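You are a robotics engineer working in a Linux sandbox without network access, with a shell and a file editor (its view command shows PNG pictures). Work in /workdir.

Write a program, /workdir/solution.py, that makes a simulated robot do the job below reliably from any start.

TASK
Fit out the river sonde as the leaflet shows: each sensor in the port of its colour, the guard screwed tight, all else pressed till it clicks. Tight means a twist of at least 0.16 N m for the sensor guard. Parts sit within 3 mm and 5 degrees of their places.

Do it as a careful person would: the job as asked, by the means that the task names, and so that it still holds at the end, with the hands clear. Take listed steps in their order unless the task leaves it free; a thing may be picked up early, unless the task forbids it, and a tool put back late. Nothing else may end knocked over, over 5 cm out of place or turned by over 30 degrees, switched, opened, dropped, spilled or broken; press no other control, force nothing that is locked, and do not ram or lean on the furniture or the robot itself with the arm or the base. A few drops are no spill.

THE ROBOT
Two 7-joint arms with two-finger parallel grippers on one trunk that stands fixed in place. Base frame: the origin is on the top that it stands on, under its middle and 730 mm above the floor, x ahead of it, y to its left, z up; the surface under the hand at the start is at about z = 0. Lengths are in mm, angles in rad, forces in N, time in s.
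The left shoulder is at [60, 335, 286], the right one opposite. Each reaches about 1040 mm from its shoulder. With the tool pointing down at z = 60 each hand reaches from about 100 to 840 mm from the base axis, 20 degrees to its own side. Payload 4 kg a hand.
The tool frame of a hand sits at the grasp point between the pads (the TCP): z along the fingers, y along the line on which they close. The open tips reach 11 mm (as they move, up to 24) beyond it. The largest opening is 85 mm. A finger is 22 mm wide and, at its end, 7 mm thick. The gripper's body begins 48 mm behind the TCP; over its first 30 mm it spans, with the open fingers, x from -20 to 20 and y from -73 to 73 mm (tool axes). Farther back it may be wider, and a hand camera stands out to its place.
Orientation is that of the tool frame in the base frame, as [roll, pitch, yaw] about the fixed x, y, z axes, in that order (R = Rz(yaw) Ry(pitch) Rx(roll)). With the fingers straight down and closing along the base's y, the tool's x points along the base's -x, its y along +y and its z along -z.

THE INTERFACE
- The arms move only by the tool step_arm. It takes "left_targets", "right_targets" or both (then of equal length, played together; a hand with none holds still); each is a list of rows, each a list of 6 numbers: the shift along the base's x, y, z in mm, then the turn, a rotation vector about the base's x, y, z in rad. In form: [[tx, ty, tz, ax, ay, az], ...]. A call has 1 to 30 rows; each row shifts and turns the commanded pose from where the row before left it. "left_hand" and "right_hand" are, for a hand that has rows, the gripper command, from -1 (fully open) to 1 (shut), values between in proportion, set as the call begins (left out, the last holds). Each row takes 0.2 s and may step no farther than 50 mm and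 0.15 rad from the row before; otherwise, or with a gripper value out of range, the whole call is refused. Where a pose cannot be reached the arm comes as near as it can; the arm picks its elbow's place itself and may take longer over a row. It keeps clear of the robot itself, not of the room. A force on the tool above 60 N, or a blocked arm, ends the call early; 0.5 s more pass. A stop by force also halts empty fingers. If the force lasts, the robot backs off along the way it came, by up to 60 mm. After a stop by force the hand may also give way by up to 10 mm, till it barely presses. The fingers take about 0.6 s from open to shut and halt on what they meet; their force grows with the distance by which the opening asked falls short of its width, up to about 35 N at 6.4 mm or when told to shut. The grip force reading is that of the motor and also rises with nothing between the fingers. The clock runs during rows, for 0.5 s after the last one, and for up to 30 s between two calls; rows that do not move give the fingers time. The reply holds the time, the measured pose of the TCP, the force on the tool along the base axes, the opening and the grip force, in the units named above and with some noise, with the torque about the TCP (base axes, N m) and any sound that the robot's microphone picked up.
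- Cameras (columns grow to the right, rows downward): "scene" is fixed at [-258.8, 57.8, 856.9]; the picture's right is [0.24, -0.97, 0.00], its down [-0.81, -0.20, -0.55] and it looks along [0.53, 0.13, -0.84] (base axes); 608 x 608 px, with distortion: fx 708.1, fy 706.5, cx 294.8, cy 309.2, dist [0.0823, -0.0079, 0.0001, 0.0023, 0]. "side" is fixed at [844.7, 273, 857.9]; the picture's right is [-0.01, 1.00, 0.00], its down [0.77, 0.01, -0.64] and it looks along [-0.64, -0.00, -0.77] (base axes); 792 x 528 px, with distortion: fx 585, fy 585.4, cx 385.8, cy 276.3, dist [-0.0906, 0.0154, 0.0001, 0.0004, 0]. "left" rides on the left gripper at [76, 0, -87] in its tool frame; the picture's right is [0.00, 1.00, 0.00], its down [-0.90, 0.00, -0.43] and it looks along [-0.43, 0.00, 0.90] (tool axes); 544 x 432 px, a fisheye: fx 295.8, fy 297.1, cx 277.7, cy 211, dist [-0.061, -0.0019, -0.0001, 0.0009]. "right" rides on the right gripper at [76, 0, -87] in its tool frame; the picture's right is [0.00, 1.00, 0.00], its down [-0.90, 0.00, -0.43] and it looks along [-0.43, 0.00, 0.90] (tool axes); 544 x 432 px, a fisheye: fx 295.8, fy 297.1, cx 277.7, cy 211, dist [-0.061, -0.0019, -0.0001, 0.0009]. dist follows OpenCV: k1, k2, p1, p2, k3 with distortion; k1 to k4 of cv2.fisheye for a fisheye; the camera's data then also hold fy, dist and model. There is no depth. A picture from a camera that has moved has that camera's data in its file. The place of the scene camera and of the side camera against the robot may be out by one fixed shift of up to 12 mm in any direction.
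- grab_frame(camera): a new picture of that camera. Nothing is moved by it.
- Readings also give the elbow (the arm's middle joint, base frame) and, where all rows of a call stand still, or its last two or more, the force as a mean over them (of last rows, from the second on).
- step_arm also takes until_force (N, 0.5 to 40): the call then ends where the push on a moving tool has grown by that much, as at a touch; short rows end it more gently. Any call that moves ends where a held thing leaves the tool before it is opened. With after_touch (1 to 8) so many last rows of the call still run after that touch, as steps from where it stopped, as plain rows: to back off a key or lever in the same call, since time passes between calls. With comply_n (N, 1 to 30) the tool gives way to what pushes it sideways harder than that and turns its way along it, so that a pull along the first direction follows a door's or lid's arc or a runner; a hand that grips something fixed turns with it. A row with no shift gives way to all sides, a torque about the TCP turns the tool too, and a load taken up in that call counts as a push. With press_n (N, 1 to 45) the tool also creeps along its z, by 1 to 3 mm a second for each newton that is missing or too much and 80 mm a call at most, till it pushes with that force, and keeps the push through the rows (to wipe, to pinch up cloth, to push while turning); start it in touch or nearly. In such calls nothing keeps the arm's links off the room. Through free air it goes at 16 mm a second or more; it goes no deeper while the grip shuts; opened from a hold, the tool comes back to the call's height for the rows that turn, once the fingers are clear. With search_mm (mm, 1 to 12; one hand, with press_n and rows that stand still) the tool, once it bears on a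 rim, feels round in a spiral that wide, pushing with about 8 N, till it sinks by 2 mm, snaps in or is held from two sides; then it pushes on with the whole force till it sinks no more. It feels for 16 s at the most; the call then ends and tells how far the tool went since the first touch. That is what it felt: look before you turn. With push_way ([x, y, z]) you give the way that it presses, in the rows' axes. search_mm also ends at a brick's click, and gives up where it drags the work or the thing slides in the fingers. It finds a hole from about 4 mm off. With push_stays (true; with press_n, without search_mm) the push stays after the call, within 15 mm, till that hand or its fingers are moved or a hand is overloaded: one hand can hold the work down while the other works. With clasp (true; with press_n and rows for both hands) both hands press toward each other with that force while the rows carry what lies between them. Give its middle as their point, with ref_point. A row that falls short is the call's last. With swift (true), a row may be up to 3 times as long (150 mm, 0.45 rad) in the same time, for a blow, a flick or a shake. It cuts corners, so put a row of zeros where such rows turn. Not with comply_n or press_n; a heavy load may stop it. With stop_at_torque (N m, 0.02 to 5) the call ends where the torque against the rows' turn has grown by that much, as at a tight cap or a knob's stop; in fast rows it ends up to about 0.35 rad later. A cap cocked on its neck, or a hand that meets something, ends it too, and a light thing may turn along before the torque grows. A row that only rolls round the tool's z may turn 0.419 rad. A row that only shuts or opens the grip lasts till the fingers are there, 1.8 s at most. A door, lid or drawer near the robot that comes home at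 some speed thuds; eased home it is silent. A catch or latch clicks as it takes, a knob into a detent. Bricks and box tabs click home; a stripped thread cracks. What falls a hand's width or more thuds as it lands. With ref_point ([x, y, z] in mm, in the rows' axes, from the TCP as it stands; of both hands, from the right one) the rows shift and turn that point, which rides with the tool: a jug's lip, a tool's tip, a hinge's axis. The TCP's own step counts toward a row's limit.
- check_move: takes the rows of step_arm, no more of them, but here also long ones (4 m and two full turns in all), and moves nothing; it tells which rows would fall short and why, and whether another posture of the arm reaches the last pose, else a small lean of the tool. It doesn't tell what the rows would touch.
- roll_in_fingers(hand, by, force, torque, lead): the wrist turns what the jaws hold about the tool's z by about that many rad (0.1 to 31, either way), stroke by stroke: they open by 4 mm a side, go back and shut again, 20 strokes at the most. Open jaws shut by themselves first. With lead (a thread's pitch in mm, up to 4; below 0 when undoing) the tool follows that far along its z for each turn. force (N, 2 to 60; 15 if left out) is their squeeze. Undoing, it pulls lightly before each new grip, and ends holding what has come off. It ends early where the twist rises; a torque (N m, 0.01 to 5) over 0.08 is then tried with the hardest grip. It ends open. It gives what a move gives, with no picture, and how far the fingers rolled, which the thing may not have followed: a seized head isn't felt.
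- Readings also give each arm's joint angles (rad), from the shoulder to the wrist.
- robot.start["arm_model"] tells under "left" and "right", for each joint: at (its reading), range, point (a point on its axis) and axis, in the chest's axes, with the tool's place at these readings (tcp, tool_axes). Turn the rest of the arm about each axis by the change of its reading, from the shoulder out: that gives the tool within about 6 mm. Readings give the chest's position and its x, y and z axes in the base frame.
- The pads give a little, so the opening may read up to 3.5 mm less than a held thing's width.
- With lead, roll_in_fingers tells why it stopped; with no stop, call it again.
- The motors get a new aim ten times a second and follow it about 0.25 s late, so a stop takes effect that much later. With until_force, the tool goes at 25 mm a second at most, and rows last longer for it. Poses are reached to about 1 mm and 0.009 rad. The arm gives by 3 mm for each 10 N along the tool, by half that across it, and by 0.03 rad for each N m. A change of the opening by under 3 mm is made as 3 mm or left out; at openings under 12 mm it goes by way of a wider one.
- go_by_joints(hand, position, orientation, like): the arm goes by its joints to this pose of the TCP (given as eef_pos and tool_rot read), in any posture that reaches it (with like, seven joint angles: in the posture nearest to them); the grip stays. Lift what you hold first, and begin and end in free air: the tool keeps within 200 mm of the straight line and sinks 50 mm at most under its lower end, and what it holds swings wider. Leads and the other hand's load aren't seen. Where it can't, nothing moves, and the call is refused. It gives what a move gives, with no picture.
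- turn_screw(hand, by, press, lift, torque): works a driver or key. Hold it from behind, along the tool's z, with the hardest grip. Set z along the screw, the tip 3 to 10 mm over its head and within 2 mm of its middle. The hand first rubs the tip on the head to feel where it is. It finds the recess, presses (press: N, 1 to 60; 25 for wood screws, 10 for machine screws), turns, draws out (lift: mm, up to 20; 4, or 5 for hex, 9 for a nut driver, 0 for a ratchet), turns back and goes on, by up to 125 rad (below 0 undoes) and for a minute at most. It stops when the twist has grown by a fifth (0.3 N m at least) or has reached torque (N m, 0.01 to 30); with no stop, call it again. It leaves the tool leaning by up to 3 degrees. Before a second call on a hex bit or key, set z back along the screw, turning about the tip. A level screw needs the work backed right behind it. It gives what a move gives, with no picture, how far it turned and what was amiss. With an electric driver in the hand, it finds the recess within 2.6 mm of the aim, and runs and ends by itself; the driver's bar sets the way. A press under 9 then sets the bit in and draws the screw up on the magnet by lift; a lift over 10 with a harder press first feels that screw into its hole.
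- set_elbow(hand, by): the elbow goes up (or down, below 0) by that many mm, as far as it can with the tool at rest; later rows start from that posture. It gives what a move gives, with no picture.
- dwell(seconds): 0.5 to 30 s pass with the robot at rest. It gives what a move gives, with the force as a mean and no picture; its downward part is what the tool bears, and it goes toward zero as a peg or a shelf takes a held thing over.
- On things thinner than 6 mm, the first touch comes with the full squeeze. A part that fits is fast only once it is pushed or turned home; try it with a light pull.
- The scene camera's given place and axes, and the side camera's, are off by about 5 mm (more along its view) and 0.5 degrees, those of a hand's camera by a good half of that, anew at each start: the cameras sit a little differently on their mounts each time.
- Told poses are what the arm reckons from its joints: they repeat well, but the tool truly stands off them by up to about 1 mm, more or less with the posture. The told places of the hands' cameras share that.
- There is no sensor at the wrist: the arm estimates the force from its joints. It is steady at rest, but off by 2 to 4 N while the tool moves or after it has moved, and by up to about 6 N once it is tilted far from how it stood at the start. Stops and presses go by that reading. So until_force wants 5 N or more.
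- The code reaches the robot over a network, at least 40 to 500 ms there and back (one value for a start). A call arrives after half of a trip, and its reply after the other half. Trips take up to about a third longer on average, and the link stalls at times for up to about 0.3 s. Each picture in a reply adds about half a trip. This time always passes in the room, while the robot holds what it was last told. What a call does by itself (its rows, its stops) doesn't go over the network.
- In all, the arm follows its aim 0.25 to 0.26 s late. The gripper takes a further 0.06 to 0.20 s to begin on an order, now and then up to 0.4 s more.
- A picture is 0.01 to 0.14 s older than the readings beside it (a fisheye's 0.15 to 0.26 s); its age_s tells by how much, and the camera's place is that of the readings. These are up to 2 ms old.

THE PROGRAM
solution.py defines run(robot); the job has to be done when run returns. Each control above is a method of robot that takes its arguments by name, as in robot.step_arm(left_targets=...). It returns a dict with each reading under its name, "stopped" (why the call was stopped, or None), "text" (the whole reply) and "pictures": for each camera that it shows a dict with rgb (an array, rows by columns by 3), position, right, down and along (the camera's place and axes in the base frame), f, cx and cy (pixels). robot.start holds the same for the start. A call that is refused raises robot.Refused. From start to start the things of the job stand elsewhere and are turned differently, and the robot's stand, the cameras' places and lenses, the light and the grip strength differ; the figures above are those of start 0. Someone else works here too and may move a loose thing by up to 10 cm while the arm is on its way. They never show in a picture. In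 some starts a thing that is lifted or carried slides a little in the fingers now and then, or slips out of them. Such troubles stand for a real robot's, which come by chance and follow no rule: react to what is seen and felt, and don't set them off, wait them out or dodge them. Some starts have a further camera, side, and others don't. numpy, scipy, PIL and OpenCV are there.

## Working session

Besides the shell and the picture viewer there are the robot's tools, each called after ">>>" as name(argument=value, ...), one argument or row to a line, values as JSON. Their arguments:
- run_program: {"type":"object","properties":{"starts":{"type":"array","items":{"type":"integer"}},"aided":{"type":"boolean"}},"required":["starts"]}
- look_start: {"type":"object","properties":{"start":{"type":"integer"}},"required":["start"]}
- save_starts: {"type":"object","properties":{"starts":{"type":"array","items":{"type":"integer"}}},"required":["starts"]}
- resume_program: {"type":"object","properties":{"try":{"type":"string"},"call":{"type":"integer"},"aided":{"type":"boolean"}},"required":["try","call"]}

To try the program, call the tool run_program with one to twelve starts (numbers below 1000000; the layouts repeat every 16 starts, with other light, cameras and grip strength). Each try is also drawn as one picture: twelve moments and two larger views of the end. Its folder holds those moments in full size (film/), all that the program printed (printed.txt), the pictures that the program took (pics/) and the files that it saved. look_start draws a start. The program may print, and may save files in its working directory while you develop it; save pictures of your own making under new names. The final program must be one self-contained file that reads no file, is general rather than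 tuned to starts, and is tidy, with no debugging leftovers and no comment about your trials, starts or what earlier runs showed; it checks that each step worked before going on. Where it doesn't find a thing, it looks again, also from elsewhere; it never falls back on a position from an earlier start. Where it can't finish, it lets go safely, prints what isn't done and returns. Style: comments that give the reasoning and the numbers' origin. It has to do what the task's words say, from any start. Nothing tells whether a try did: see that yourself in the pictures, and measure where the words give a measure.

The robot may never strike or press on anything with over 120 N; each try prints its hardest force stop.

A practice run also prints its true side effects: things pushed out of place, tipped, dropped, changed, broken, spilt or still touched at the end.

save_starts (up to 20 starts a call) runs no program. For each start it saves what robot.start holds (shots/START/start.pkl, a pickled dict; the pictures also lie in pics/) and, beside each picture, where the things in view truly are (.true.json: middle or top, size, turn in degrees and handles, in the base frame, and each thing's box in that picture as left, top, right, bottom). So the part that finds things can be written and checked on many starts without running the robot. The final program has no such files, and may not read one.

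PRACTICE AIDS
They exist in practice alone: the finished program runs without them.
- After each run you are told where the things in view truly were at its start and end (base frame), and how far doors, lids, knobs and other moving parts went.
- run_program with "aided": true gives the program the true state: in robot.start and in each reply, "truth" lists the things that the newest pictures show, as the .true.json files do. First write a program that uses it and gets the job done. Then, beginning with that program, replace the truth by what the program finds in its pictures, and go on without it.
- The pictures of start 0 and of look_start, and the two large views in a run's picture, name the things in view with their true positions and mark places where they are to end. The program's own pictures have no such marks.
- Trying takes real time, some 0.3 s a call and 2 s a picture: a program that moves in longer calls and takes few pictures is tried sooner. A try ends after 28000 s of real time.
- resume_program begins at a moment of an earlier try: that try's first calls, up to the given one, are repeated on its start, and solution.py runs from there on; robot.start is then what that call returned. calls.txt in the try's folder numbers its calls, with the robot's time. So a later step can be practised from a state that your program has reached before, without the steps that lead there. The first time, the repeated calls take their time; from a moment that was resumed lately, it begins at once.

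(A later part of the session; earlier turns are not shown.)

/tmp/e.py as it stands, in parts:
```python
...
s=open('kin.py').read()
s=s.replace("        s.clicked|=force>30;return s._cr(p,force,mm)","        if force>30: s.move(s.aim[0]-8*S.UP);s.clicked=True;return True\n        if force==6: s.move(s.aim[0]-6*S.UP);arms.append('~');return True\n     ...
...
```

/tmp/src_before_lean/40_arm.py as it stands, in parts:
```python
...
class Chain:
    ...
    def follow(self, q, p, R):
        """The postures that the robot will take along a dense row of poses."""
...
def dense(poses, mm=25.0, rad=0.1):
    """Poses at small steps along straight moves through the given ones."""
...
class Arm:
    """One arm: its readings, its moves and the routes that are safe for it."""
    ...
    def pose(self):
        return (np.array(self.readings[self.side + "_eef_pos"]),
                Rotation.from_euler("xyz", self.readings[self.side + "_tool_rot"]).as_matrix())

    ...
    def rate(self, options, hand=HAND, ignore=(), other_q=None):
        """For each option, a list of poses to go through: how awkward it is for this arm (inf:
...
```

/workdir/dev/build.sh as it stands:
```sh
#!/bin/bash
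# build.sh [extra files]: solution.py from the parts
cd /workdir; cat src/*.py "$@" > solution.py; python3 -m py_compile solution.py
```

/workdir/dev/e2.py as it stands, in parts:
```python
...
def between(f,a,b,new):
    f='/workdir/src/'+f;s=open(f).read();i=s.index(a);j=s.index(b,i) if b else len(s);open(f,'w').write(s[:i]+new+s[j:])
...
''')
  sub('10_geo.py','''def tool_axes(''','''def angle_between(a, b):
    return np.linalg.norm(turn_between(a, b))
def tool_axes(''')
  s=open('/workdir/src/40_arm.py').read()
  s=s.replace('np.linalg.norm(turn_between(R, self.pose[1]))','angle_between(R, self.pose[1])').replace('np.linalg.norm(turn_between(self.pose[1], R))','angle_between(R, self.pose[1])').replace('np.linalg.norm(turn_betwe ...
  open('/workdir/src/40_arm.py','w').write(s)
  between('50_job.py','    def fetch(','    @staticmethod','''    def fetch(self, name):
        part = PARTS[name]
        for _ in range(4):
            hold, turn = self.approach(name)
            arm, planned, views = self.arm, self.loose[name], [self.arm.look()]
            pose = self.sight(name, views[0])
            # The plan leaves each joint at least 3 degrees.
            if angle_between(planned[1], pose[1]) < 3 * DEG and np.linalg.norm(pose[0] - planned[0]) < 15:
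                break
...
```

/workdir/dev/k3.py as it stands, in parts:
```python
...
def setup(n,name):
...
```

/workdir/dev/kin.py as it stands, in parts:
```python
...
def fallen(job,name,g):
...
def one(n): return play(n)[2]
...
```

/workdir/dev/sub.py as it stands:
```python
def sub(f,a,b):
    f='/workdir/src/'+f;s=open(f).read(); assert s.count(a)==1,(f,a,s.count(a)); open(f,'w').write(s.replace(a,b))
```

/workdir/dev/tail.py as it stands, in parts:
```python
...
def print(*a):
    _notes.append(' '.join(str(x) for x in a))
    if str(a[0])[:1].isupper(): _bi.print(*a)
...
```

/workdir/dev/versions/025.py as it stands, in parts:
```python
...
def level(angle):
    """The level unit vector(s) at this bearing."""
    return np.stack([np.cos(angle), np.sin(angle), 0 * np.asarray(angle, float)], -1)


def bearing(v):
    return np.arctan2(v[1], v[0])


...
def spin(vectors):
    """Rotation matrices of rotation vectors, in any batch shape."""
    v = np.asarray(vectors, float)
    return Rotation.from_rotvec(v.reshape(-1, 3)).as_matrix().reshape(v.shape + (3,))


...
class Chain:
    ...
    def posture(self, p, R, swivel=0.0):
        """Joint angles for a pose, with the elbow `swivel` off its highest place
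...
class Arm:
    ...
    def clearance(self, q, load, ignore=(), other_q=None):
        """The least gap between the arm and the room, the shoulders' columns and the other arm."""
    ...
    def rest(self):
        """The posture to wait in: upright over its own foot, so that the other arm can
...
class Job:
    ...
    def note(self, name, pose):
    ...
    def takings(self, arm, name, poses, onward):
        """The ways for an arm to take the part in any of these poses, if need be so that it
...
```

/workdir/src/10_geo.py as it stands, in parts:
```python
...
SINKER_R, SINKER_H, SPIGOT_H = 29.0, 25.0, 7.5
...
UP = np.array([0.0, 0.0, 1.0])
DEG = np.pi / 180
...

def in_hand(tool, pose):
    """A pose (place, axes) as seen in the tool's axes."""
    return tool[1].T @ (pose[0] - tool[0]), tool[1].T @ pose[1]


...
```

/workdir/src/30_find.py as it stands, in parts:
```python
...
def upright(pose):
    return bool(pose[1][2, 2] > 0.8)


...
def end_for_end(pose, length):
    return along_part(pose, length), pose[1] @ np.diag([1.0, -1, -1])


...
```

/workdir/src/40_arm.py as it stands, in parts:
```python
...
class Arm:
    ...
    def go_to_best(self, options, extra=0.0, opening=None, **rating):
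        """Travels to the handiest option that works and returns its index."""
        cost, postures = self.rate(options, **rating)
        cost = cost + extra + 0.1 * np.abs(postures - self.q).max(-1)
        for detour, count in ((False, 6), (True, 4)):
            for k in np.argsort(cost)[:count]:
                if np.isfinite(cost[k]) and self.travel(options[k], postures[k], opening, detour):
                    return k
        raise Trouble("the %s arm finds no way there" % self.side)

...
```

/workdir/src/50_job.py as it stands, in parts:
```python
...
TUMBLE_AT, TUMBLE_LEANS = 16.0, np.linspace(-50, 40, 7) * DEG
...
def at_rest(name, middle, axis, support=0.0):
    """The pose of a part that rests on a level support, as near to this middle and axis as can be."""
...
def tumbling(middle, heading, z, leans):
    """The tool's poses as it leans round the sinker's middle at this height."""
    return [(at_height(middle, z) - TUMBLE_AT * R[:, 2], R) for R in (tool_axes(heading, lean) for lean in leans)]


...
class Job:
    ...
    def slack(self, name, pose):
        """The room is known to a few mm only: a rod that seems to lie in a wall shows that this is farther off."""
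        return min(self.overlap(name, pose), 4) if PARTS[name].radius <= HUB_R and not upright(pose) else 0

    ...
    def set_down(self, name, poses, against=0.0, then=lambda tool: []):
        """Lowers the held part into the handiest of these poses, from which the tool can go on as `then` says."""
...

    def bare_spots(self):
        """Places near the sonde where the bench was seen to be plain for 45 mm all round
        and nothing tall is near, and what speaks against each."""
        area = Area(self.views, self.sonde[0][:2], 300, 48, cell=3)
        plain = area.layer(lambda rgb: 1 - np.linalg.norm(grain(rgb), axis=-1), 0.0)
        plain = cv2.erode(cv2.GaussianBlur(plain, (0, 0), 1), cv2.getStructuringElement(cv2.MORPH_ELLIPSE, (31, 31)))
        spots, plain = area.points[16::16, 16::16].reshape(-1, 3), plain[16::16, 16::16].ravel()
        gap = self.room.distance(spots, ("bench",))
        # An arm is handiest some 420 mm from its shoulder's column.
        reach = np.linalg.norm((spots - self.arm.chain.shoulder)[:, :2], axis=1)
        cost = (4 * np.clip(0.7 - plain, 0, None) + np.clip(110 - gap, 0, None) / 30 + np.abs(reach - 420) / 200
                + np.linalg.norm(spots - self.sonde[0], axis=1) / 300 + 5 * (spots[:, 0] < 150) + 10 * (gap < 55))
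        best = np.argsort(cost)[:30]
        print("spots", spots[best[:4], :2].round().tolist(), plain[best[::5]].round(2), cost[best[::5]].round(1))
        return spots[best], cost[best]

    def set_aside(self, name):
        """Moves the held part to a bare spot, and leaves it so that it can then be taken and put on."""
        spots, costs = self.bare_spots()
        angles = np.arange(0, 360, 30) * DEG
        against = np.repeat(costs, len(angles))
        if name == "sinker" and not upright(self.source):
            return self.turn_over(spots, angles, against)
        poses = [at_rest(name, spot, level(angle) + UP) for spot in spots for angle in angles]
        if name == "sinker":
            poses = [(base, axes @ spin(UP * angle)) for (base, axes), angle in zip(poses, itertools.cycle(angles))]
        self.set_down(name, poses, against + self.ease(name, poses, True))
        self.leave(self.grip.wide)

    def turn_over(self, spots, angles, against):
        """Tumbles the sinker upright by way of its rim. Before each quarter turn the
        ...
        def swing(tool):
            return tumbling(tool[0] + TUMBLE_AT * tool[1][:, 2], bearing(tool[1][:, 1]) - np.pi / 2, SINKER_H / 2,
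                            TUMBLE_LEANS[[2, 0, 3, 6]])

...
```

```bash
cd /workdir/dev; export OMP_NUM_THREADS=1; FALL=red,green,wiper,guard,sinker timeout 570 python3 kin.py 0:10 | cut -c1-330
```

```text
0 ok  ye:r re:rArl bl:l gr:rl wi:rl gu:l si:rArArArArArArArArArArArArArArArAFAIL([130.0, 113.0], -180) t=919 jumps=4 cpu=45 ['the right arm finds no way there', 'the right arm finds no way there', 'the right arm finds no way there', 'the right arm finds no way there', 'the right arm finds no way there']
1 ok  ye:r re:~rl bl:r gr:~rl wi:~lr gu:~r si:rAr t=624 jumps=2 cpu=54 
2 ok  ye:r re:rl bl:r gr:rl wi:rArl gu:l si:lAl t=590 jumps=4 cpu=34 
3 ok  ye:r re:~rl bl:l gr:~lr wi:rl gu:lAl si:lAlAlAlAlAlAlAlAlAlAlAlAlAlAlAlAFAIL([82.0, -118.0], -180) t=903 jumps=4 cpu=53 ['the left arm finds no way there', 'the left arm finds no way there', 'the left arm finds no way there', 'the left arm finds no way there', 'the left arm finds no way there']
4 ok  ye:r re:rl bl:r gr:lr wi:lAlr gu:r si:rArArArArArArArArArArArArArArArAFAIL([285.0, 306.0], -180) t=1011 jumps=19 cpu=45 ['the right arm finds no way there', 'the right arm finds no way there', 'the right arm finds no way there', 'the right arm finds no way there', 'the right arm finds no way there']
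5 ok  ye:r re:~lr bl:r gr:~rArl wi:~lr gu:r si:lAl t=689 jumps=6 cpu=74 
6 ok  ye:r re:lr bl:r gr:rl wi:rArl gu:r si:rArArArArArArArArArArArArArArArAFAIL([294.0, -63.0], -180) t=898 jumps=4 cpu=44 ['the right arm finds no way there', 'the right arm finds no way there', 'the right arm finds no way there', 'the right arm finds no way there', 'the right arm finds no way there']
7 ok  ye:l re:~lAlr bl:l gr:rl wi:~rl gu:l si:lAl t=653 jumps=2 cpu=66 
8 ok  ye:r re:lAlr bl:r gr:~lr wi:~rl gu:l si:rArArArArArArArArArArArArArArArAFAIL([198.0, 217.0], -180) t=955 jumps=5 cpu=69 ['the right arm finds no way there', 'the right arm finds no way there', 'the right arm finds no way there', 'the right arm finds no way there', 'the right arm finds no way there']
9 ok  ye:r re:~lr bl:r gr:~rl wi:~llr gu:rAr si:lAl t=731 jumps=5 cpu=76 ['neither arm can take the wiper']
```

```bash
cd /workdir/dev; export OMP_NUM_THREADS=1; cat > k10.py <<'E'
import os;os.environ['FALL']='sinker'
import kin,sys
from kin import S,np
g=S.Arm.go_to_best;tr=S.Arm.travel;rt=S.Arm.route;ra=S.Arm.robot_agrees
def gb(s,options,extra=0.,opening=None,**k):
    if len(options[0])==6:
        c,q=s.rate(options,**k);print('options',len(c),np.isfinite(c).sum(),np.sort(c+extra)[:5],s.side,s.q,s.pose[0]);s.v=1
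        for i in np.argsort(c+extra)[:3]: print(options[i][0][0],q[i])
    try: return g(s,options,extra,opening,**k)
    except S.Trouble: sys.exit()
def r(s,goal,st,then):
    p=rt(s,goal,st,then)
    if hasattr(s,'v'):
        on=s.chain.follow(st[-1],*S.dense([goal]+then))
        print('route',p is not None,None if on is None else s.chain.slack(on).min().round(2))
    return p
def a(s,*x):
    v=ra(s,*x)
    if hasattr(s,'v'): print('agrees',v)
    return v
S.Arm.go_to_best=gb;S.Arm.route=r;S.Arm.robot_agrees=a
print(kin.one(int(sys.argv[1])))
E
for n in 0 3 6; do python3 k10.py $n | head -24; done
```

```text
options 360 0 [inf inf inf inf inf] right [ 1.18  0.74 -0.55  1.53  0.75  1.19  0.89] [198.79 154.19 137.54]
[169.53 -43.   137.54] [1.55 0.27 0.   2.28 0.59 0.66 1.11]
[170.26 -45.74 137.54] [1.49 0.18 0.   2.44 0.74 0.43 1.51]
[172.26 -47.74 137.54] [ 1.26  0.12 -0.01  2.52  0.43  0.18  2.51]
options 360 1 [3.71  inf  inf  inf  inf] right [ 1.23  0.64 -0.2   1.63 -0.18  0.63 -2.29] [107.56 239.79 137.54]
[154.53 155.   137.54] [ 1.18  0.73 -0.69  1.63  0.87  1.16  0.93]
[ 306.74 -224.26  137.54] [0.58 0.4  0.   2.07 0.18 1.   0.34]
[ 304.   -223.53  137.54] [0.71 0.34 0.   2.18 0.34 0.89 0.61]
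route True 0.71
agrees True
route True 0.86
agrees True
route True 0.35
agrees True
route True 0.41
agrees True
3 ok  ye:r re:r bl:l gr:l wi:l gu:l si:rAr t=462 jumps=2 cpu=14 
options 360 9 [2.72 2.93 3.1  3.15 3.25] left [0.15 0.52 0.05 1.84 0.03 1.13 0.14] [384.13 307.   137.54]
[559.   394.47 137.54] [-0.33  0.7   0.    1.49 -0.37  1.11 -1.05]
[508.26 441.74 137.54] [ 0.02  0.63  0.76  1.81 -0.89  1.1  -0.93]
[556.26 393.74 137.54] [ 0.12  0.67  0.72  1.72 -0.91  1.09 -1.08]
route True 0.86
agrees True
route True 0.88
agrees True
route True 0.48
agrees True
route True 0.53
agrees True
6 ok  ye:r re:l bl:l gr:l wi:l gu:l si:lAl t=445 jumps=3 cpu=14 
```

```bash
cd /workdir/dev; export OMP_NUM_THREADS=1; cat > k11.py <<'E'
import os;os.environ['FALL']='sinker'
import kin,sys
from kin import S,np
g=S.Arm.go_to_best
def gb(s,options,extra=0.,opening=None,**k):
    if len(options[0])==6:
        p=np.array([[a[0] for a in o] for o in options]);R=np.array([[a[1] for a in o] for o in options])
        print(s.side,'hold lean',np.degrees(np.arccos(-R[0,:,2,2])).round())
        for sw in (0,.45):
            q=s.chain.posture(p,R,sw);re=~np.isnan(q).any(-1);q=np.nan_to_num(q);gap=s.clearance(q,S.HAND,(),s.other.rest())
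            print(' reached',re.sum(0),'slack',(s.chain.slack(q)>.05).sum(0),'gap',(gap>6).sum(0),'smooth',(np.abs(np.diff(q,axis=1)).max(-1)<1.2).sum(0),'maxgap',gap.max(0).round())
        sys.exit()
    return g(s,options,extra,opening,**k)
S.Arm.go_to_best=gb
print(kin.one(int(sys.argv[1])))
E
for n in 0 3 6; do python3 k11.py $n ; done; grep -n "HAND\|TUMBLE" versions/025.py | head -30
```

```text
right hold lean [20. 20. 20. 50.  5. 40.]
 reached [293 299 299 264 305 271] slack [265 255 237 174 256 222] gap [312 271 306 184 330 195] smooth [313  92 249 160 121] maxgap [68. 50. 50. 49. 54. 49.]
 reached [293 299 299 264 305 271] slack [250 244 235 188 251 225] gap [311 271 305 169 329 183] smooth [322 110 236 148 125] maxgap [69. 50. 50. 49. 54. 49.]
right hold lean [20. 20. 20. 50.  5. 40.]
 reached [351 328 328 323 349 314] slack [236 207 176 123 177 225] gap [303 302 317 167 329 200] smooth [258  65 215 139  94] maxgap [68. 68. 68. 68. 68. 68.]
 reached [351 328 328 323 349 314] slack [227 202 197 216 171 229] gap [303 294 307 160 329 192] smooth [279  82 235 125 101] maxgap [69. 68. 68. 68. 68. 68.]
left hold lean [20. 20. 20. 50.  5. 40.]
 reached [360 357 358 344 360 346] slack [316 287 262 179 281 269] gap [354 347 359 275 359 288] smooth [291  41 239 179 115] maxgap [68. 68. 68. 68. 54. 68.]
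 reached [360 358 357 344 360 345] slack [321 296 269 209 282 275] gap [354 347 359 277 359 288] smooth [317  98 222 157 141] maxgap [69. 68. 68. 68. 54. 68.]
712:HAND_BALLS = np.array([[0, 0, -80, 40], [0, 0, -125, 52], [0, 48, -52, 26], [0, -48, -52, 26],
882:        hand = np.vstack([HAND_BALLS, load])
1066:TUMBLE_AT, TUMBLE_LEANS = 16.0, np.linspace(-50, 40, 7) * DEG
1158:        return [Grip(abs(lean) / 50, end_for_end((TUMBLE_AT * UP - SINKER_H / 2 * axes[:, 2], axes), SINKER_H), 2 * SINKER_R, 85)
1206:    return [(at_height(middle, z) - TUMBLE_AT * R[:, 2], R) for R in (tool_axes(heading, lean) for lean in leans)]
1673:            return tumbling(tool[0] + TUMBLE_AT * tool[1][:, 2], bearing(tool[1][:, 1]) - np.pi / 2, SINKER_H / 2,
1674:                            TUMBLE_LEANS[[2, 0, 3, 6]])
1683:            arm.glide(tumbling(middle, heading, start + 0.5, np.linspace(lean, TUMBLE_LEANS[0], 7)))
1684:            arm.settle(*tumbling(middle, heading, start + 0.5, TUMBLE_LEANS[:1])[0])
1688:            arm.glide(tumbling(middle, heading, 40, TUMBLE_LEANS))
1689:            lean = TUMBLE_LEANS[-1]
```

```bash
cd /workdir/dev; export OMP_NUM_THREADS=1; cat > k9.py <<'E'
from k3 import *
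for n in (0,3,6):
    job,F=setup(n,'sinker');p=fallen(job,'sinker',np.random.default_rng(n));job.note('sinker',p)
    turns=S.spin(np.arange(0,360,15)[:,None]*S.DEG*S.UP)
    for a in job.arms:
        W=job.takings(a,'sinker',[(p[0],p[1]@t) for t in turns],False)
        best={}
        for w in W:
            R=w[3][1][1];l=round(np.degrees(np.arcsin(R[:,2]@S.level(S.bearing(R[:,1])-np.pi/2))));best[l]=min(best.get(l,9),round(w[0],2))
        print(n,p[0],a.side,best)
E
python3 k9.py; git -C /workdir status 2>/dev/null | head -2; sed -n '/^    def turn_over/,/^    # ---- Putting/p' versions/025.py | head -16
```

```text
0 [204.08 152.78  25.  ] right {0: np.float64(1.42), 20: np.float64(0.4), -20: np.float64(1.75), -40: np.float64(1.48)}
0 [204.08 152.78  25.  ] left {}
3 [104.83 244.53  25.  ] right {20: np.float64(0.75), -20: np.float64(1.87), -40: np.float64(1.38)}
3 [104.83 244.53  25.  ] left {-40: np.float64(2.35)}
6 [378.84 308.41  25.  ] right {20: np.float64(0.4), -20: np.float64(0.4), -40: np.float64(1.18)}
6 [378.84 308.41  25.  ] left {0: np.float64(0.43), 20: np.float64(0.4), -20: np.float64(0.4), -40: np.float64(1.63)}
    def turn_over(self, spots, angles, against):
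        """Tumbles the sinker upright by way of its rim. Before each quarter turn the
        fingers open just enough to swing back round it, so it can't roll away."""
        def swing(tool):
            return tumbling(tool[0] + TUMBLE_AT * tool[1][:, 2], bearing(tool[1][:, 1]) - np.pi / 2, SINKER_H / 2,
                            TUMBLE_LEANS[[2, 0, 3, 6]])

        poses = [end_for_end((spot, spin(UP * angle)), SINKER_H) for spot in spots for angle in angles]
        arm, middle = self.arm, self.set_down("sinker", poses, against, swing)[0]
        heading = bearing(arm.pose[1][:, 1]) - np.pi / 2
        lean = np.arcsin(arm.pose[1][:, 2] @ level(heading))
        del self.loose["sinker"]
        for start, end in ((SINKER_H / 2, SINKER_R), (SINKER_R, SINKER_H / 2)):
            self.let_go(2 * SINKER_R + 8)
            arm.glide(tumbling(middle, heading, start + 0.5, np.linspace(lean, TUMBLE_LEANS[0], 7)))
            arm.settle(*tumbling(middle, heading, start + 0.5, TUMBLE_LEANS[:1])[0])
```

```bash
cd /workdir/dev; export OMP_NUM_THREADS=1; cat > /tmp/e.py <<'E'
import sys; sys.path.insert(0,'/workdir/dev')
from sub import sub
from e2 import between
between('50_job.py','''        def swing(tool):''','''        del self.loose["sinker"]''','''        def swing(tool):
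            heading, lean = heading_and_lean(tool[1])
            leans = np.r_[np.linspace(lean, TUMBLE_LEANS[0], 6)[1:], TUMBLE_LEANS[1:]]
            return tumbling(tool[0] + TUMBLE_AT * tool[1][:, 2], heading, SINKER_H / 2, leans)

        poses = [end_for_end((spot, spin(UP * angle)), SINKER_H) for spot in spots for angle in angles]
        arm, middle = self.arm, self.set_down("sinker", poses, against, swing)[0]
        heading, lean = heading_and_lean(arm.pose[1])
''')
sub('10_geo.py','''def in_hand(tool''','''def heading_and_lean(R):
    heading = bearing(R[:, 1]) - np.pi / 2
    return heading, np.arcsin(R[:, 2] @ level(heading))


def in_hand(tool''')
E
python3 /tmp/e.py; ./build.sh; sed -i 's/len(options\[0\])==6/len(options[0])>5/' k10.py k11.py; for n in 0 3; do python3 k10.py $n | head -4; python3 k11.py $n; done; FALL=sinker timeout 500 python3 kin.py 0:32 | cut -c1-200
```

```text
options 360 1 [4.18  inf  inf  inf  inf] right [ 1.18  0.74 -0.55  1.53  0.75  1.19  0.89] [198.79 154.19 137.54]
[227.74   2.26 137.54] [ 0.82  0.43  0.    2.   -0.46  0.84 -1.01]
[225.74 441.74 137.54] [0. 0. 0. 0. 0. 0. 0.]
[223.   442.47 137.54] [0. 0. 0. 0. 0. 0. 0.]
right hold lean [20. 20.  6.  8. 22. 36. 50. 35. 20.  5. 10. 25. 40.]
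 reached [293 299 305 304 296 275 264 276 299 305 306 291 271] slack [265 255 261 251 230 186 174 187 237 256 268 246 222] gap [312 271 312 328 303 242 184 250 306 330 301 262 195] smooth [313 291 284 303 308 305 299 306 289 269 296 298] maxgap [68. 50. 54. 54. 50. 49. 49. 49. 50. 54. 53. 49. 49.]
 reached [293 299 305 304 296 275 264 276 299 305 306 291 271] slack [250 244 249 248 233 202 188 205 235 251 253 243 225] gap [311 271 312 328 299 219 169 226 305 329 301 257 183] smooth [322 306 307 299 294 314 310 288 296 302 299 306] maxgap [69. 50. 54. 54. 50. 49. 49. 49. 50. 54. 53. 49. 49.]
options 360 7 [2.13 2.2  2.27 2.35 2.53] right [ 1.23  0.64 -0.2   1.63 -0.18  0.63 -2.29] [107.56 239.79 137.54]
[155.26 109.74 137.54] [1.56 0.63 0.   1.62 0.34 1.09 0.87]
[155.26  61.74 137.54] [1.56 0.54 0.   1.79 0.36 1.01 0.84]
[164.74 104.26 137.54] [ 1.09  0.52  0.    1.84 -0.48  0.83 -1.28]
right hold lean [20. 20.  6.  8. 22. 36. 50. 35. 20.  5. 10. 25. 40.]
 reached [351 328 348 346 322 310 323 310 328 349 345 321 314] slack [236 207 183 177 169 133 123 131 176 177 190 215 225] gap [303 302 318 332 313 278 167 280 317 329 316 289 200] smooth [258 260 232 247 287 306 306 278 244 247 270 291] maxgap [68. 68. 68. 68. 68. 68. 68. 68. 68. 68. 68. 68. 68.]
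 reached [351 328 348 346 322 310 323 310 328 349 345 321 314] slack [227 202 179 176 191 211 216 209 197 171 183 214 229] gap [303 294 318 332 302 256 160 263 307 329 316 274 192] smooth [279 288 282 270 297 298 296 287 268 272 274 296] maxgap [69. 68. 68. 68. 68. 68. 68. 68. 68. 68. 68. 68. 68.]
0 ok  ye:r re:l bl:l gr:l wi:r gu:l si:rAr t=490 jumps=2 cpu=13 
1 ok  ye:r re:r bl:r gr:r wi:r gu:l si:lAl t=420 jumps=2 cpu=19 
2 ok  ye:r re:r bl:r gr:r wi:r gu:l si:lAl t=428 jumps=2 cpu=14 
3 ok  ye:r re:r bl:l gr:l wi:l gu:l si:rAr t=441 jumps=2 cpu=16 
4 ok  ye:r re:r bl:r gr:r wi:r gu:l si:rArArArArArArArArArArArArArArArAFAIL([118.0, 79.0], -180) t=1041 jumps=34 cpu=123 ['the right arm finds no way there', 'the right arm finds no way there', 'the r
5 ok  ye:r re:r bl:r gr:r wi:r gu:r si:lAl t=455 jumps=3 cpu=16 
6 ok  ye:r re:l bl:l gr:l wi:l gu:l si:lAl t=443 jumps=3 cpu=13 
7 ok  ye:l re:l bl:l gr:l wi:l gu:l si:lAl t=422 jumps=2 cpu=13 
8 ok  ye:r re:r bl:r gr:r wi:r gu:l si:lAl t=436 jumps=3 cpu=14 
9 ok  ye:r re:r bl:r gr:r wi:r gu:r si:FAIL([115.0, 8.0], -180) t=612 jumps=2 cpu=17 ['the sinker is out of reach', 'the sinker is out of reach', 'the sinker is out of reach', 'the sinker is out of re
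10 ok  ye:r re:r bl:r gr:l wi:r gu:r si:rAr t=503 jumps=7 cpu=15 
11 ok  ye:r re:r bl:r gr:r wi:r gu:l si:lAl t=416 jumps=2 cpu=14 
12 ok  ye:r re:r bl:r gr:r wi:r gu:l si:lAl t=440 jumps=4 cpu=15 
13 ok  ye:r re:r bl:r gr:r wi:r gu:r si:rAr t=427 jumps=3 cpu=16 
14 ok  ye:r re:r bl:r gr:r wi:r gu:l si:lAl t=442 jumps=2 cpu=15 
15 ok  ye:r re:r bl:r gr:r wi:r gu:r si:lAl t=407 jumps=2 cpu=19 
16 ok  ye:r re:l bl:l gr:l wi:r gu:l si:rAr t=491 jumps=2 cpu=15 
17 ok  ye:r re:r bl:r gr:r wi:r gu:l si:lAl t=419 jumps=2 cpu=17 
18 ok  ye:r re:r bl:r gr:r wi:r gu:l si:lAl t=424 jumps=2 cpu=19 
19 ok  ye:r re:r bl:l gr:l wi:l gu:l si:lAlAlAlAlAlAlAlAlAlAlAlAlAlAlAlAFAIL([159.0, -12.0], -180) t=725 jumps=3 cpu=51 ['the left arm finds no way there', 'the left arm finds no way there', 'the left
20 ok  ye:r re:r bl:r gr:r wi:r gu:l si:rArArArArArArArArArArArArArArArAFAIL([189.0, 182.0], -180) t=722 jumps=3 cpu=124 ['the right arm finds no way there', 'the right arm finds no way there', 'the r
21 ok  ye:r re:r bl:r gr:r wi:r gu:r si:rArArArArArArArArArArArArArArArAFAIL([242.0, 246.0], -180) t=730 jumps=3 cpu=111 ['the right arm finds no way there', 'the right arm finds no way there', 'the r
22 ok  ye:r re:l bl:l gr:l wi:l gu:l si:lAl t=440 jumps=3 cpu=17 
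23 ok  ye:l re:l bl:l gr:l wi:l gu:l si:lAl t=423 jumps=2 cpu=16 
24 ok  ye:r re:r bl:r gr:r wi:r gu:l si:lAl t=424 jumps=3 cpu=14 
25 ok  ye:r re:r bl:r gr:r wi:r gu:r si:rAr t=418 jumps=2 cpu=15 
26 ok  ye:r re:r bl:r gr:l wi:r gu:r si:lAl t=465 jumps=2 cpu=14 
27 ok  ye:r re:r bl:r gr:r wi:r gu:l si:lAl t=420 jumps=2 cpu=14 
28 ok  ye:r re:r bl:r gr:r wi:r gu:l si:rAr t=444 jumps=4 cpu=16 
29 ok  ye:r re:r bl:r gr:r wi:r gu:r si:lAl t=409 jumps=2 cpu=16 
30 ok  ye:r re:r bl:r gr:r wi:r gu:l si:rAr t=479 jumps=3 cpu=14 
31 ok  ye:r re:r bl:r gr:r wi:r gu:r si:rAr t=422 jumps=3 cpu=14 
```

```bash
cd /workdir/dev; export OMP_NUM_THREADS=1; cat > /tmp/e.py <<'E'
import sys; sys.path.insert(0,'/workdir/dev')
from sub import sub
from e2 import between
sub('50_job.py','''    def bare_spots(self):
        """Places near''','''    def bare_spots(self, count):
        """The best places near''')
sub('50_job.py','np.argsort(cost)[:30]','np.argsort(cost)[:count]')
between('50_job.py','''        spots, costs = self.bare_spots()''','''        self.set_down(name, poses, against + self.ease''','''        if name == "sinker" and not upright(self.source):
            return self.turn_over()
        (spots, costs), angles = self.bare_spots(30), np.arange(0, 360, 30) * DEG
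        against = np.repeat(costs, len(angles))
        poses = [at_rest(name, spot, level(angle) + UP) for spot in spots for angle in angles]
        if name == "sinker":
            poses = [(base, axes @ spin(UP * angle)) for (base, axes), angle in zip(poses, itertools.cycle(angles))]
''')
sub('50_job.py','def turn_over(self, spots, angles, against):','def turn_over(self):')
sub('50_job.py','''        poses = [end_for_end((spot, spin(UP * angle)), SINKER_H) for spot in spots for angle in angles]
        arm, middle = self.arm, self.set_down("sinker", poses, against, swing)[0]
''','''        # The wrist sweeps 200 mm to either side, and few places leave room for that.
        (spots, costs), angles = self.bare_spots(80), np.arange(0, 360, 20) * DEG
        poses = [end_for_end((spot, spin(UP * angle)), SINKER_H) for spot in spots for angle in angles]
        arm, middle = self.arm, self.set_down("sinker", poses, np.repeat(costs, len(angles)), swing)[0]
''')
E
python3 /tmp/e.py; ./build.sh; for n in 4 19 20 21; do python3 k10.py $n | head -8 | cut -c1-200; done
```

```text
options 1440 38 [2.59 2.61 2.65 2.68 2.68] right [ 1.    0.54 -0.61  1.86  0.4   0.87 -1.28] [118.45  79.43 138.5 ]
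[ 307.  -124.   138.5] [-0.07  0.49 -1.02  2.13  0.58  0.82  1.13]
[307.  -76.  138.5] [ 0.8   0.35  0.    2.06 -0.    0.73  1.65]
[ 307.  -124.   138.5] [ 1.5   0.43  1.08  2.18 -0.53  0.82 -1.13]
route False None
route False None
route False None
route False None
options 1440 2 [3.78 3.84  inf  inf  inf] left [ 0.88  0.41 -0.53  2.04  0.3   0.77 -1.59] [159.3  -11.65 138.5 ]
[208.   11.  138.5] [ 0.45  0.53 -0.94  2.04  0.57  0.85  0.72]
[400.  203.  138.5] [ 1.05  0.49  0.95  2.06 -0.53  0.86 -0.84]
[-32.  203.  138.5] [ 2.19 -0.05  0.    2.59  0.    0.61 -2.54]
route False 0.36
route False 0.36
route False None
route False 0.36
options 1440 38 [2.59 2.61 2.65 2.68 2.68] right [ 1.07  0.72 -0.44  1.45  0.33  1.05 -2.1 ] [189.17 182.21 138.5 ]
[ 307.  -124.   138.5] [-0.07  0.49 -1.02  2.13  0.58  0.82  1.13]
[307.  -76.  138.5] [ 0.8   0.35  0.    2.06 -0.    0.73  1.65]
[ 307.  -124.   138.5] [ 1.5   0.43  1.08  2.18 -0.53  0.82 -1.13]
route False None
route False None
route False 0.31
route False None
options 1440 18 [2.83 2.97 2.99 3.04 3.07] right [ 1.37  0.84  0.24  1.12 -0.19  1.19 -1.4 ] [242.47 246.17 138.5 ]
[ 259.  -124.   138.5] [-0.06  0.46 -1.12  2.23  0.59  0.79  0.98]
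[ 403.  -220.   138.5] [ 1.01  0.48  0.96  2.07 -0.53  0.86 -0.79]
[ 355.  -172.   138.5] [ 0.49  0.31  0.    2.12 -0.    0.71  1.61]
route False 0.33
route False None
route False None
route False None
```

```bash
cd /workdir; ls; wc -l src/*.py; ls dev; ls runs | tail -20
```

```text
__pycache__
dev
pics
runs
shots
solution.py
src
start0
   128 src/10_geo.py
   217 src/20_view.py
   299 src/30_find.py
   426 src/40_arm.py
   947 src/50_job.py
  2017 total
am1.py
b_att.py
b_drag.py
base.py
build.sh
cam0.py
drop.py
e1.py
e2.py
e3.py
e4.py
e5.py
e6.py
eps.py
exp.py
fake.py
fdata.pkl
fdata.py
fit0.py
gdata.pkl
gdata.py
k10.py
k11.py
k2.py
k3.py
k4.py
k5.py
k6.py
k7.py
k8.py
k9.py
kin.py
kin0.py
kin1.py
kin1000.txt
lastpics.py
lay.py
layouts.pkl
leaf.png
lib0.py
logs.py
marg.py
mkdrop.sh
mkres.py
o.png
off.py
parts.png
replay.py
s.txt
sc0.png
sc1.png
sc2.png
sc3.png
sdata.pkl
slips.py
sub.py
summ.py
t1.py
t10.py
t11.py
t12.py
t13.py
t14.py
t15.py
t16.py
t17.py
t18.py
t19.py
t2.py
t20.py
t21.py
t22.py
t23.py
t24.py
t25.py
t26.py
t27.py
t3.py
t30.py
t31.py
t32.py
t33.py
t4.py
t5.py
t6.py
t7.py
t8.py
t9.py
tail.py
v1.py
v2.py
v3.py
v4.py
v5.py
v6.py
versions
024_start7
024_start8
024_start9
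025_start52
025_start53
025_start54
025_start55
025_start56
025_start57
025_start58
025_start59
025_start60
025_start61
025_start62
025_start63
026_start2
027_start8
028_start8
029_start8
030_start9
```

```bash
cd /workdir; cat src/10_geo.py src/20_view.py
```

```text
import itertools
from collections import namedtuple

import cv2
import numpy as np
from scipy.ndimage import gaussian_filter, gaussian_filter1d, map_coordinates
from scipy.optimize import least_squares
from scipy.spatial.distance import cdist
from scipy.spatial.transform import Rotation

# --------------------------------------------------------------------------
# Sizes in mm, measured on the parts with the hand cameras and by touch. The
# bench top is z = 0.
# --------------------------------------------------------------------------
COLOURS = ("yellow", "red", "blue", "green")   # leaflet, steps 2 and 3
FACE_Z = 83.0             # the sonde's face, which carries the ports
PORT_R = 15.56            # from the sonde's axis to a coloured port: they form a 22 mm square
RING_R, RING_Z = 7.0, 84.0   # outer radius and top of a port's coloured ring
PORT_DEPTH = 10.0         # a pin's tip sinks this far when it is home
PLATE_Z, PLATE_HALF = 8.0, (48.5, 58.0)   # the plate under the sonde
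CLAMP_R, CLAMP_Z, LUG_REACH = 38.0, 40.0, 52.0
HOLDER_Z, HOLDER_HALF = 37.0, (98.0, 22.0)
HOLDER_FLOOR = 7.0        # bottom of the holder's holes
HOLDER_PITCH = 40.0
SENSOR_LEN, SENSOR_R = 80.0, 6.0
SLEEVE = (28.8, 74.9)     # the coloured sleeve, from the pin's tip; the black cap follows
WIPER_LEN, HUB_R, SHAFT_R = 102.0, 7.0, 4.0
BRUSH_LOW, BRUSH_TOP, BRUSH_REACH, BRUSH_WIDTH = 87.0, 91.0, 21.0, 6.0    # the arm that carries its brush
WIPER_SLOPE = 0.039       # rad: lying, it rests on its hub and on its thinner pin
WIPER_SAG = 0.023         # rad: the brush's weight tips the wiper that way as far as its hole allows
GUARD_LEN, GUARD_R, RIB_R = 122.0, 29.0, 29.5   # the ribs on its bands make its outline
THREAD_BAND, TOP_BAND = 30.0, 24.0   # the guard's closed ends: the longer one is threaded
GUARD_REST_Z = 74.0       # its foot when it lies on the start of the thread
GUARD_HOME_Z = 68.0       # and on the sonde's shoulder, three turns later
THREAD_PITCH = 2.0
SINKER_R, SINKER_H, SPIGOT_H = 29.0, 25.0, 7.5
SINKER_FACE_R, SPIGOT_FACE_R = 25.0, 23.0     # its flat faces, within their chamfers
LEAFLET_W, LEAFLET_H, LEAFLET_LEAN, LEAFLET_DEPTH = 420.0, 265.0, 0.5, 193.0

# The trunk: a foot, a plate on it and a pole that leans back; (end, end, radius).
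TRUNK = (((0, 0, 0), (0, 0, 60), 50), ((-75, 0, 100), (45, 0, 100), 38),
         ((0, 0, 105), (-225, 0, 1000), 28))

UP = np.array([0.0, 0.0, 1.0])
DEG = np.pi / 180


class Trouble(Exception):
    """A step went wrong in a way that a fresh look and another try may mend."""


class Unseen(Trouble):
    """The part was not found anywhere on the bench."""


class NoGrip(Trouble):
    """Neither hand has room to take the part where it is."""


def unit(v):
    v = np.asarray(v, float)
    return v / np.maximum(np.linalg.norm(v, axis=-1, keepdims=True), 1e-9)


def wrap(angle):
    return (angle + np.pi) % (2 * np.pi) - np.pi


def level(angle):
    """The level unit vector(s) at this bearing."""
    return np.stack([np.cos(angle), np.sin(angle), 0 * np.asarray(angle, float)], -1)


def bearing(v):
    return np.arctan2(v[1], v[0])


def at_height(p, z):
    return np.array([p[0], p[1], z], float)


def spin(vectors):
    """Rotation matrices of rotation vectors, in any batch shape."""
    v = np.asarray(vectors, float)
    return Rotation.from_rotvec(v.reshape(-1, 3)).as_matrix().reshape(v.shape + (3,))


def turn_between(a, b):
    """The rotation vector(s), in base axes, from orientation a to b."""
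    m = b @ np.swapaxes(a, -1, -2)
    return Rotation.from_matrix(m.reshape(-1, 3, 3)).as_rotvec().reshape(m.shape[:-1])


def angle_between(a, b):
    return np.linalg.norm(turn_between(a, b))


def tool_axes(heading, lean=0.0):
    """Fingers down and closing level; the camera looks toward `heading`, and
    the fingers lean that way by `lean` (at 90 degrees the camera is beneath)."""
    return spin(UP * heading) @ spin([0, -lean, 0]) @ np.diag([-1.0, 1.0, -1.0])


def heading_and_lean(R):
    heading = bearing(R[:, 1]) - np.pi / 2
    return heading, np.arcsin(R[:, 2] @ level(heading))


def in_hand(tool, pose):
    """A pose (place, axes) as seen in the tool's axes."""
    return tool[1].T @ (pose[0] - tool[0]), tool[1].T @ pose[1]


def in_room(tool, hold):
    return tool[0] + tool[1] @ hold[0], tool[1] @ hold[1]


def across(axis):
    """Two unit vectors square to the axis and to each other."""
    a = unit(np.cross(axis, UP if abs(axis[2]) < 0.9 else [1.0, 0, 0]))
    return a, np.cross(axis, a)


def to_segment(points, a, b):
    a, d = np.asarray(a, float), np.subtract(b, a, dtype=float)
    t = np.clip((points - a) @ d / max(d @ d, 1e-9), 0, 1)
    return np.linalg.norm(points - a - t[..., None] * d, axis=-1)


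# --------------------------------------------------------------------------
# Pictures. Only the hand cameras are used: they can be taken to wherever a
# thing is, and their errors are those of the arm that has to reach it.
# --------------------------------------------------------------------------
CAMERA = np.array([76.0, 0.0, -87.0])     # in tool axes
# Half of the open gripper's outline, with a margin, in focal lengths from the picture's middle.
GRIPPER_OUTLINE = np.array([[0, 0.52], [0.21, 0.52], [0.34, 0.46], [0.28, 0.3], [0.28, 0.1], [0.43, 0.1],
                            [0.57, 0.27], [0.74, 0.29], [1.0, 0.55], [1.0, 0.8], [0, 0.8]])
# Where the four colours lie on the colour wheel once the bench is balanced to grey.
HUES = {"red": 0 * DEG, "yellow": 45 * DEG, "green": 136 * DEG, "blue": -134 * DEG}
WHEEL = np.array([[2, -1, -1] / np.sqrt(6), [0, 1, -1] / np.sqrt(2)])


# Features: each takes pixels in units of the bench's colour.
def light(rgb):
    return rgb.mean(-1)


def dark(rgb):
    """1 for black plastic, 0 for the bench even in shadow (over 0.7 of its usual light)."""
    return np.clip((0.72 - light(rgb)) / 0.3, 0, 1)


def cream(rgb):
    """Paper and the wiper's head are lighter and yellower than anything grey."""
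    return np.log(light(rgb) + 0.05) + 3 * (rgb[..., 0] - rgb[..., 2]) / (light(rgb) + 0.15)


def grain(rgb):
    """Steel is lighter than the bench from one side and darker from another, so only the
    direction of its edges is used: the cosine and sine of twice the angle across them."""
    dy, dx = np.gradient(cv2.GaussianBlur(np.log(light(rgb) + 0.05), (0, 0), 0.8))
    return np.stack([dx * dx - dy * dy, 2 * dx * dy], -1) / (dx * dx + dy * dy + 0.012 ** 2)[..., None]


def tinted(colour):
    """Linear in the pixel, so that a blurred edge stays where it is."""
    way = level(HUES[colour])[:2] @ WHEEL
    return lambda rgb: rgb @ way


def coloured(colour):
    """1 for this colour, 0 for grey and for hues over 34 degrees away."""
    def feature(rgb):
        along, aside = (rgb @ (level(HUES[colour] + k * np.pi / 2)[:2] @ WHEEL) for k in (0, 1))
        return np.clip((along - 1.5 * np.abs(aside)) / (light(rgb) + 0.15) / 0.35, 0, 1)
    return feature


# What makes an edge: a feature, its least fall per pixel, and whether a rise will do as well.
Edge = namedtuple("Edge", "feature least either_way", defaults=[False])


class View:
    """A hand camera's picture, and the way between places and pixels."""

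    def __init__(self, picture, arm):
        # The picture's own place wanders by a millimetre against the tool's, so
        # the camera is taken to ride rigidly on the tool as that is read.
        self.arm, self.tool = arm, arm.pose
        self.told_place, self.told_axes = in_room(self.tool, arm.camera)
        self.f = np.array([picture["f"], picture["fy"]])
        self.middle = np.array([picture["cx"], picture["cy"]])
        self.dist = picture["dist"]
        rgb = np.asarray(picture["rgb"], np.float32)
        self.clear = np.zeros(rgb.shape[:2], np.uint8)
        cv2.circle(self.clear, tuple(self.middle.astype(int).tolist()), int(0.96 * self.f[0]), 1, -1)
        for side in (1, -1):
            cv2.fillPoly(self.clear, [(GRIPPER_OUTLINE * [side, 1] * self.f + self.middle).astype(np.int32)], 0)
        self.rgb = rgb / np.maximum(np.median(rgb[self.clear > 0], axis=0), 1)

    @property
    def place(self):
        return self.told_place + self.told_axes @ self.arm.mount[:3]

    def pixels(self, points):
        q = (np.asarray(points, float) - self.place) @ (self.told_axes @ spin(self.arm.mount[3:]))
        r = np.hypot(q[..., 0], q[..., 1]) + 1e-9
        angle = np.minimum(np.arctan2(r, q[..., 2]), 1.6)
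        radius = angle * np.polyval(list(self.dist[::-1]) + [1], angle ** 2)
        return q[..., :2] * (radius / r)[..., None] * self.f + self.middle

    def at(self, pixels, picture=None):
        """The colours, or a feature's values, at rows and columns of pixels, and whether each is in the clear."""
        u, v = np.moveaxis(pixels.astype(np.float32), -1, 0)
        return (cv2.remap(self.rgb if picture is None else picture, u, v, cv2.INTER_LINEAR, borderMode=cv2.BORDER_REPLICATE),
                cv2.remap(self.clear, u, v, cv2.INTER_NEAREST) > 0)

    def hide(self, points):
        """Strikes the convex body with these points on its outline off the picture."""
        pixels = self.pixels(points).reshape(-1, 2)
        pixels = pixels[np.linalg.norm((pixels - self.middle) / self.f, axis=1) < 1.25]
        if len(pixels) > 2:
            cv2.fillConvexPoly(self.clear, cv2.convexHull(pixels.astype(np.int32)), 0)

    def hide_ball(self, centre, radius):
        self.hide(circle(centre, unit(centre - self.place), radius, 12)[0])

    def edges(self, edge, points, outward, reach):
        """Searches up to `reach` pixels across an outline for the steepest fall of a
        feature: the pixels found, the ways searched and where there was an edge."""
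        start = self.pixels(points)
        way = unit(self.pixels(points + 0.2 * outward) - start)
        steps = np.arange(-reach - 2, reach + 2.01, 0.25)
        line, beside = start[:, None] + steps[:, None] * way[:, None], way[:, None, ::-1] * [1, -1]
        profile = edge.feature(np.mean([self.at(line + k * beside)[0] for k in (-1, 0, 1)], axis=0))
        fall = -4 * gaussian_filter1d(profile, 3, axis=1, order=1, mode="nearest")
        fall = np.abs(fall) if edge.either_way else fall
        rows, k = np.arange(len(start)), 8 + fall[:, 8:-8].argmax(1)
        before, peak, after = fall[rows, k - 1], fall[rows, k], fall[rows, k + 1]
        shift = steps[k] + 0.25 * np.clip(0.5 * (before - after) / np.minimum(before - 2 * peak + after, -1e-9), -1, 1)
        inside = ((start > 3) & (start < np.array(self.clear.shape[::-1]) - 4)).all(1)
        return start + shift[:, None] * way, way, inside & (peak > edge.least) & (peak >= np.maximum(before, after))


# Outlines: points, and at each a way that leads out of the region.
def circle(centre, axis, radius, n=36):
    a, b = across(axis)
    angles = np.linspace(0, 2 * np.pi, n, endpoint=False)[:, None]
    radial = np.cos(angles) * a + np.sin(angles) * b
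    return centre + radius * radial, radial


def facing(eye, base, axis, radius, share):
    """Ways out from a cylinder's axis to the side that the eye sees; a share of 1 or -1 gives its edges."""
    to_eye = eye - base - ((eye - base) @ axis) * axis
    angles = np.arccos(min(radius / np.linalg.norm(to_eye), 0.99)) * np.asarray(share, float)[:, None]
    return np.cos(angles) * unit(to_eye) + np.sin(angles) * np.cross(axis, unit(to_eye))


def flanks(eye, base, axis, radius, low, high, n=14):
    radial = np.repeat(facing(eye, base, axis, radius, [-1, 1]), n, axis=0)
    return base + np.tile(np.linspace(low, high, n), 2)[:, None] * axis + radius * radial, radial


def arc(eye, base, axis, radius, height, outward, n=11, far=False):
    """The near (or far) half of a cylinder's rim; the region ends there along outward * axis."""
    radial = facing(eye, base, axis, radius, np.linspace(-0.7, 0.7, n)) * (-1 if far else 1)
    return base + height * axis + radius * radial, np.tile(outward * axis, (n, 1))


def line(a, b, outward, n=8):
    return np.linspace(a, b, n), np.tile(outward, (n, 1))


def fit(outlines, spread, reaches):
    """Moves a model's outlines onto the edges in the pictures. outlines(x) lists
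    (view, edge, points, ways out); x is expected to be zero, give or take
    `spread`. Returns x and the share of the outlines that lies on an edge."""
    spread = np.asarray(spread, float)
    x = np.zeros(len(spread))
    for reach in reaches:
        found = [view.edges(*outline, reach) for view, *outline in outlines(x)]
        pixels, ways, sharp = (np.concatenate(column) for column in zip(*found))

        def gaps(x):
            model = np.vstack([view.pixels(points) for view, _, points, _ in outlines(x)])
            return ((model - pixels) * ways).sum(1)

        def costs(x):
            # Neighbouring points share their errors, so each counts as good to a
            # pixel only, and one that has found some other edge counts for little.
            gap = gaps(x)[sharp]
            return np.r_[gap / (1 + (gap / (0.3 * reach)) ** 2) ** 0.35, x / spread]

        x = least_squares(costs, x, x_scale=spread, max_nfev=12).x
    return x, np.mean(sharp & (np.abs(gaps(x)) < 1))


class Area:
    """A grid over the bench, on which the views vote for a thing's place."""

    def __init__(self, views, middle=(320, 60), reach=(420, 560), margin=0, cell=2.0):
        """A thing's middle is sought within `reach`; the grid goes on by `margin` for the rest of it."""
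        self.views, self.cell = views, cell
        x, y = np.meshgrid(*(np.arange(-r - margin, r + margin, cell) for r in np.broadcast_to(reach, 2)))
        self.points = np.stack([x + middle[0], y + middle[1], 0 * x], -1)
        self.free = (np.abs(np.stack([x, y], -1)) <= reach).all(-1)
        self.seen = {}

    def layer(self, feature, z):
        """A feature at this height, averaged over the views. Only what truly is at that
        height coincides in all of them; a lone witness among several counts for less."""
        if z not in self.seen:
            self.seen[z] = [view.at(view.pixels(self.points + z * UP)) for view in self.views]
        total = sum((feature(rgb).T * clear.T).T for rgb, clear in self.seen[z])
        count = sum(clear.astype(np.float32) for _, clear in self.seen[z])
        return (total.T / np.maximum(count, min(len(self.views), 1.5)).T).T.astype(np.float32)

    def match(self, stencils, angles=(0.0,), blur=2.0):
        """The score, place and angle at which the stencils gather the most.
        Each is a layer, followed by pairs of points and their weight in all."""
        best = (-np.inf, None, None)
        for angle in angles:
            score = 0
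            for layer, *parts in stencils:
                points = np.vstack([points for points, _ in parts])
                weights = np.concatenate([np.ones(len(points)) * weight / len(points) for points, weight in parts])
                cells = np.round(points @ spin(UP * angle).T / self.cell).astype(int)
                half = np.abs(cells).max(0)
                kernel = np.zeros((2 * half[1] + 1, 2 * half[0] + 1), np.float32)
                np.add.at(kernel, (cells[:, 1] + half[1], cells[:, 0] + half[0]), weights)
                score = score + cv2.filter2D(layer, -1, kernel, borderType=cv2.BORDER_CONSTANT)
            score = np.where(self.free, cv2.GaussianBlur(score, (0, 0), blur / self.cell), -1)
            k = np.unravel_index(score.argmax(), score.shape)
            best = max(best, (float(score[k]), self.points[k], angle), key=lambda b: b[0])
        return best


def patch(xs, ys):
    return np.array([(x, y, 0.0) for x in xs for y in ys])


def ring(radius, n=12):
    return circle(np.zeros(3), UP, radius, n)[0]
```

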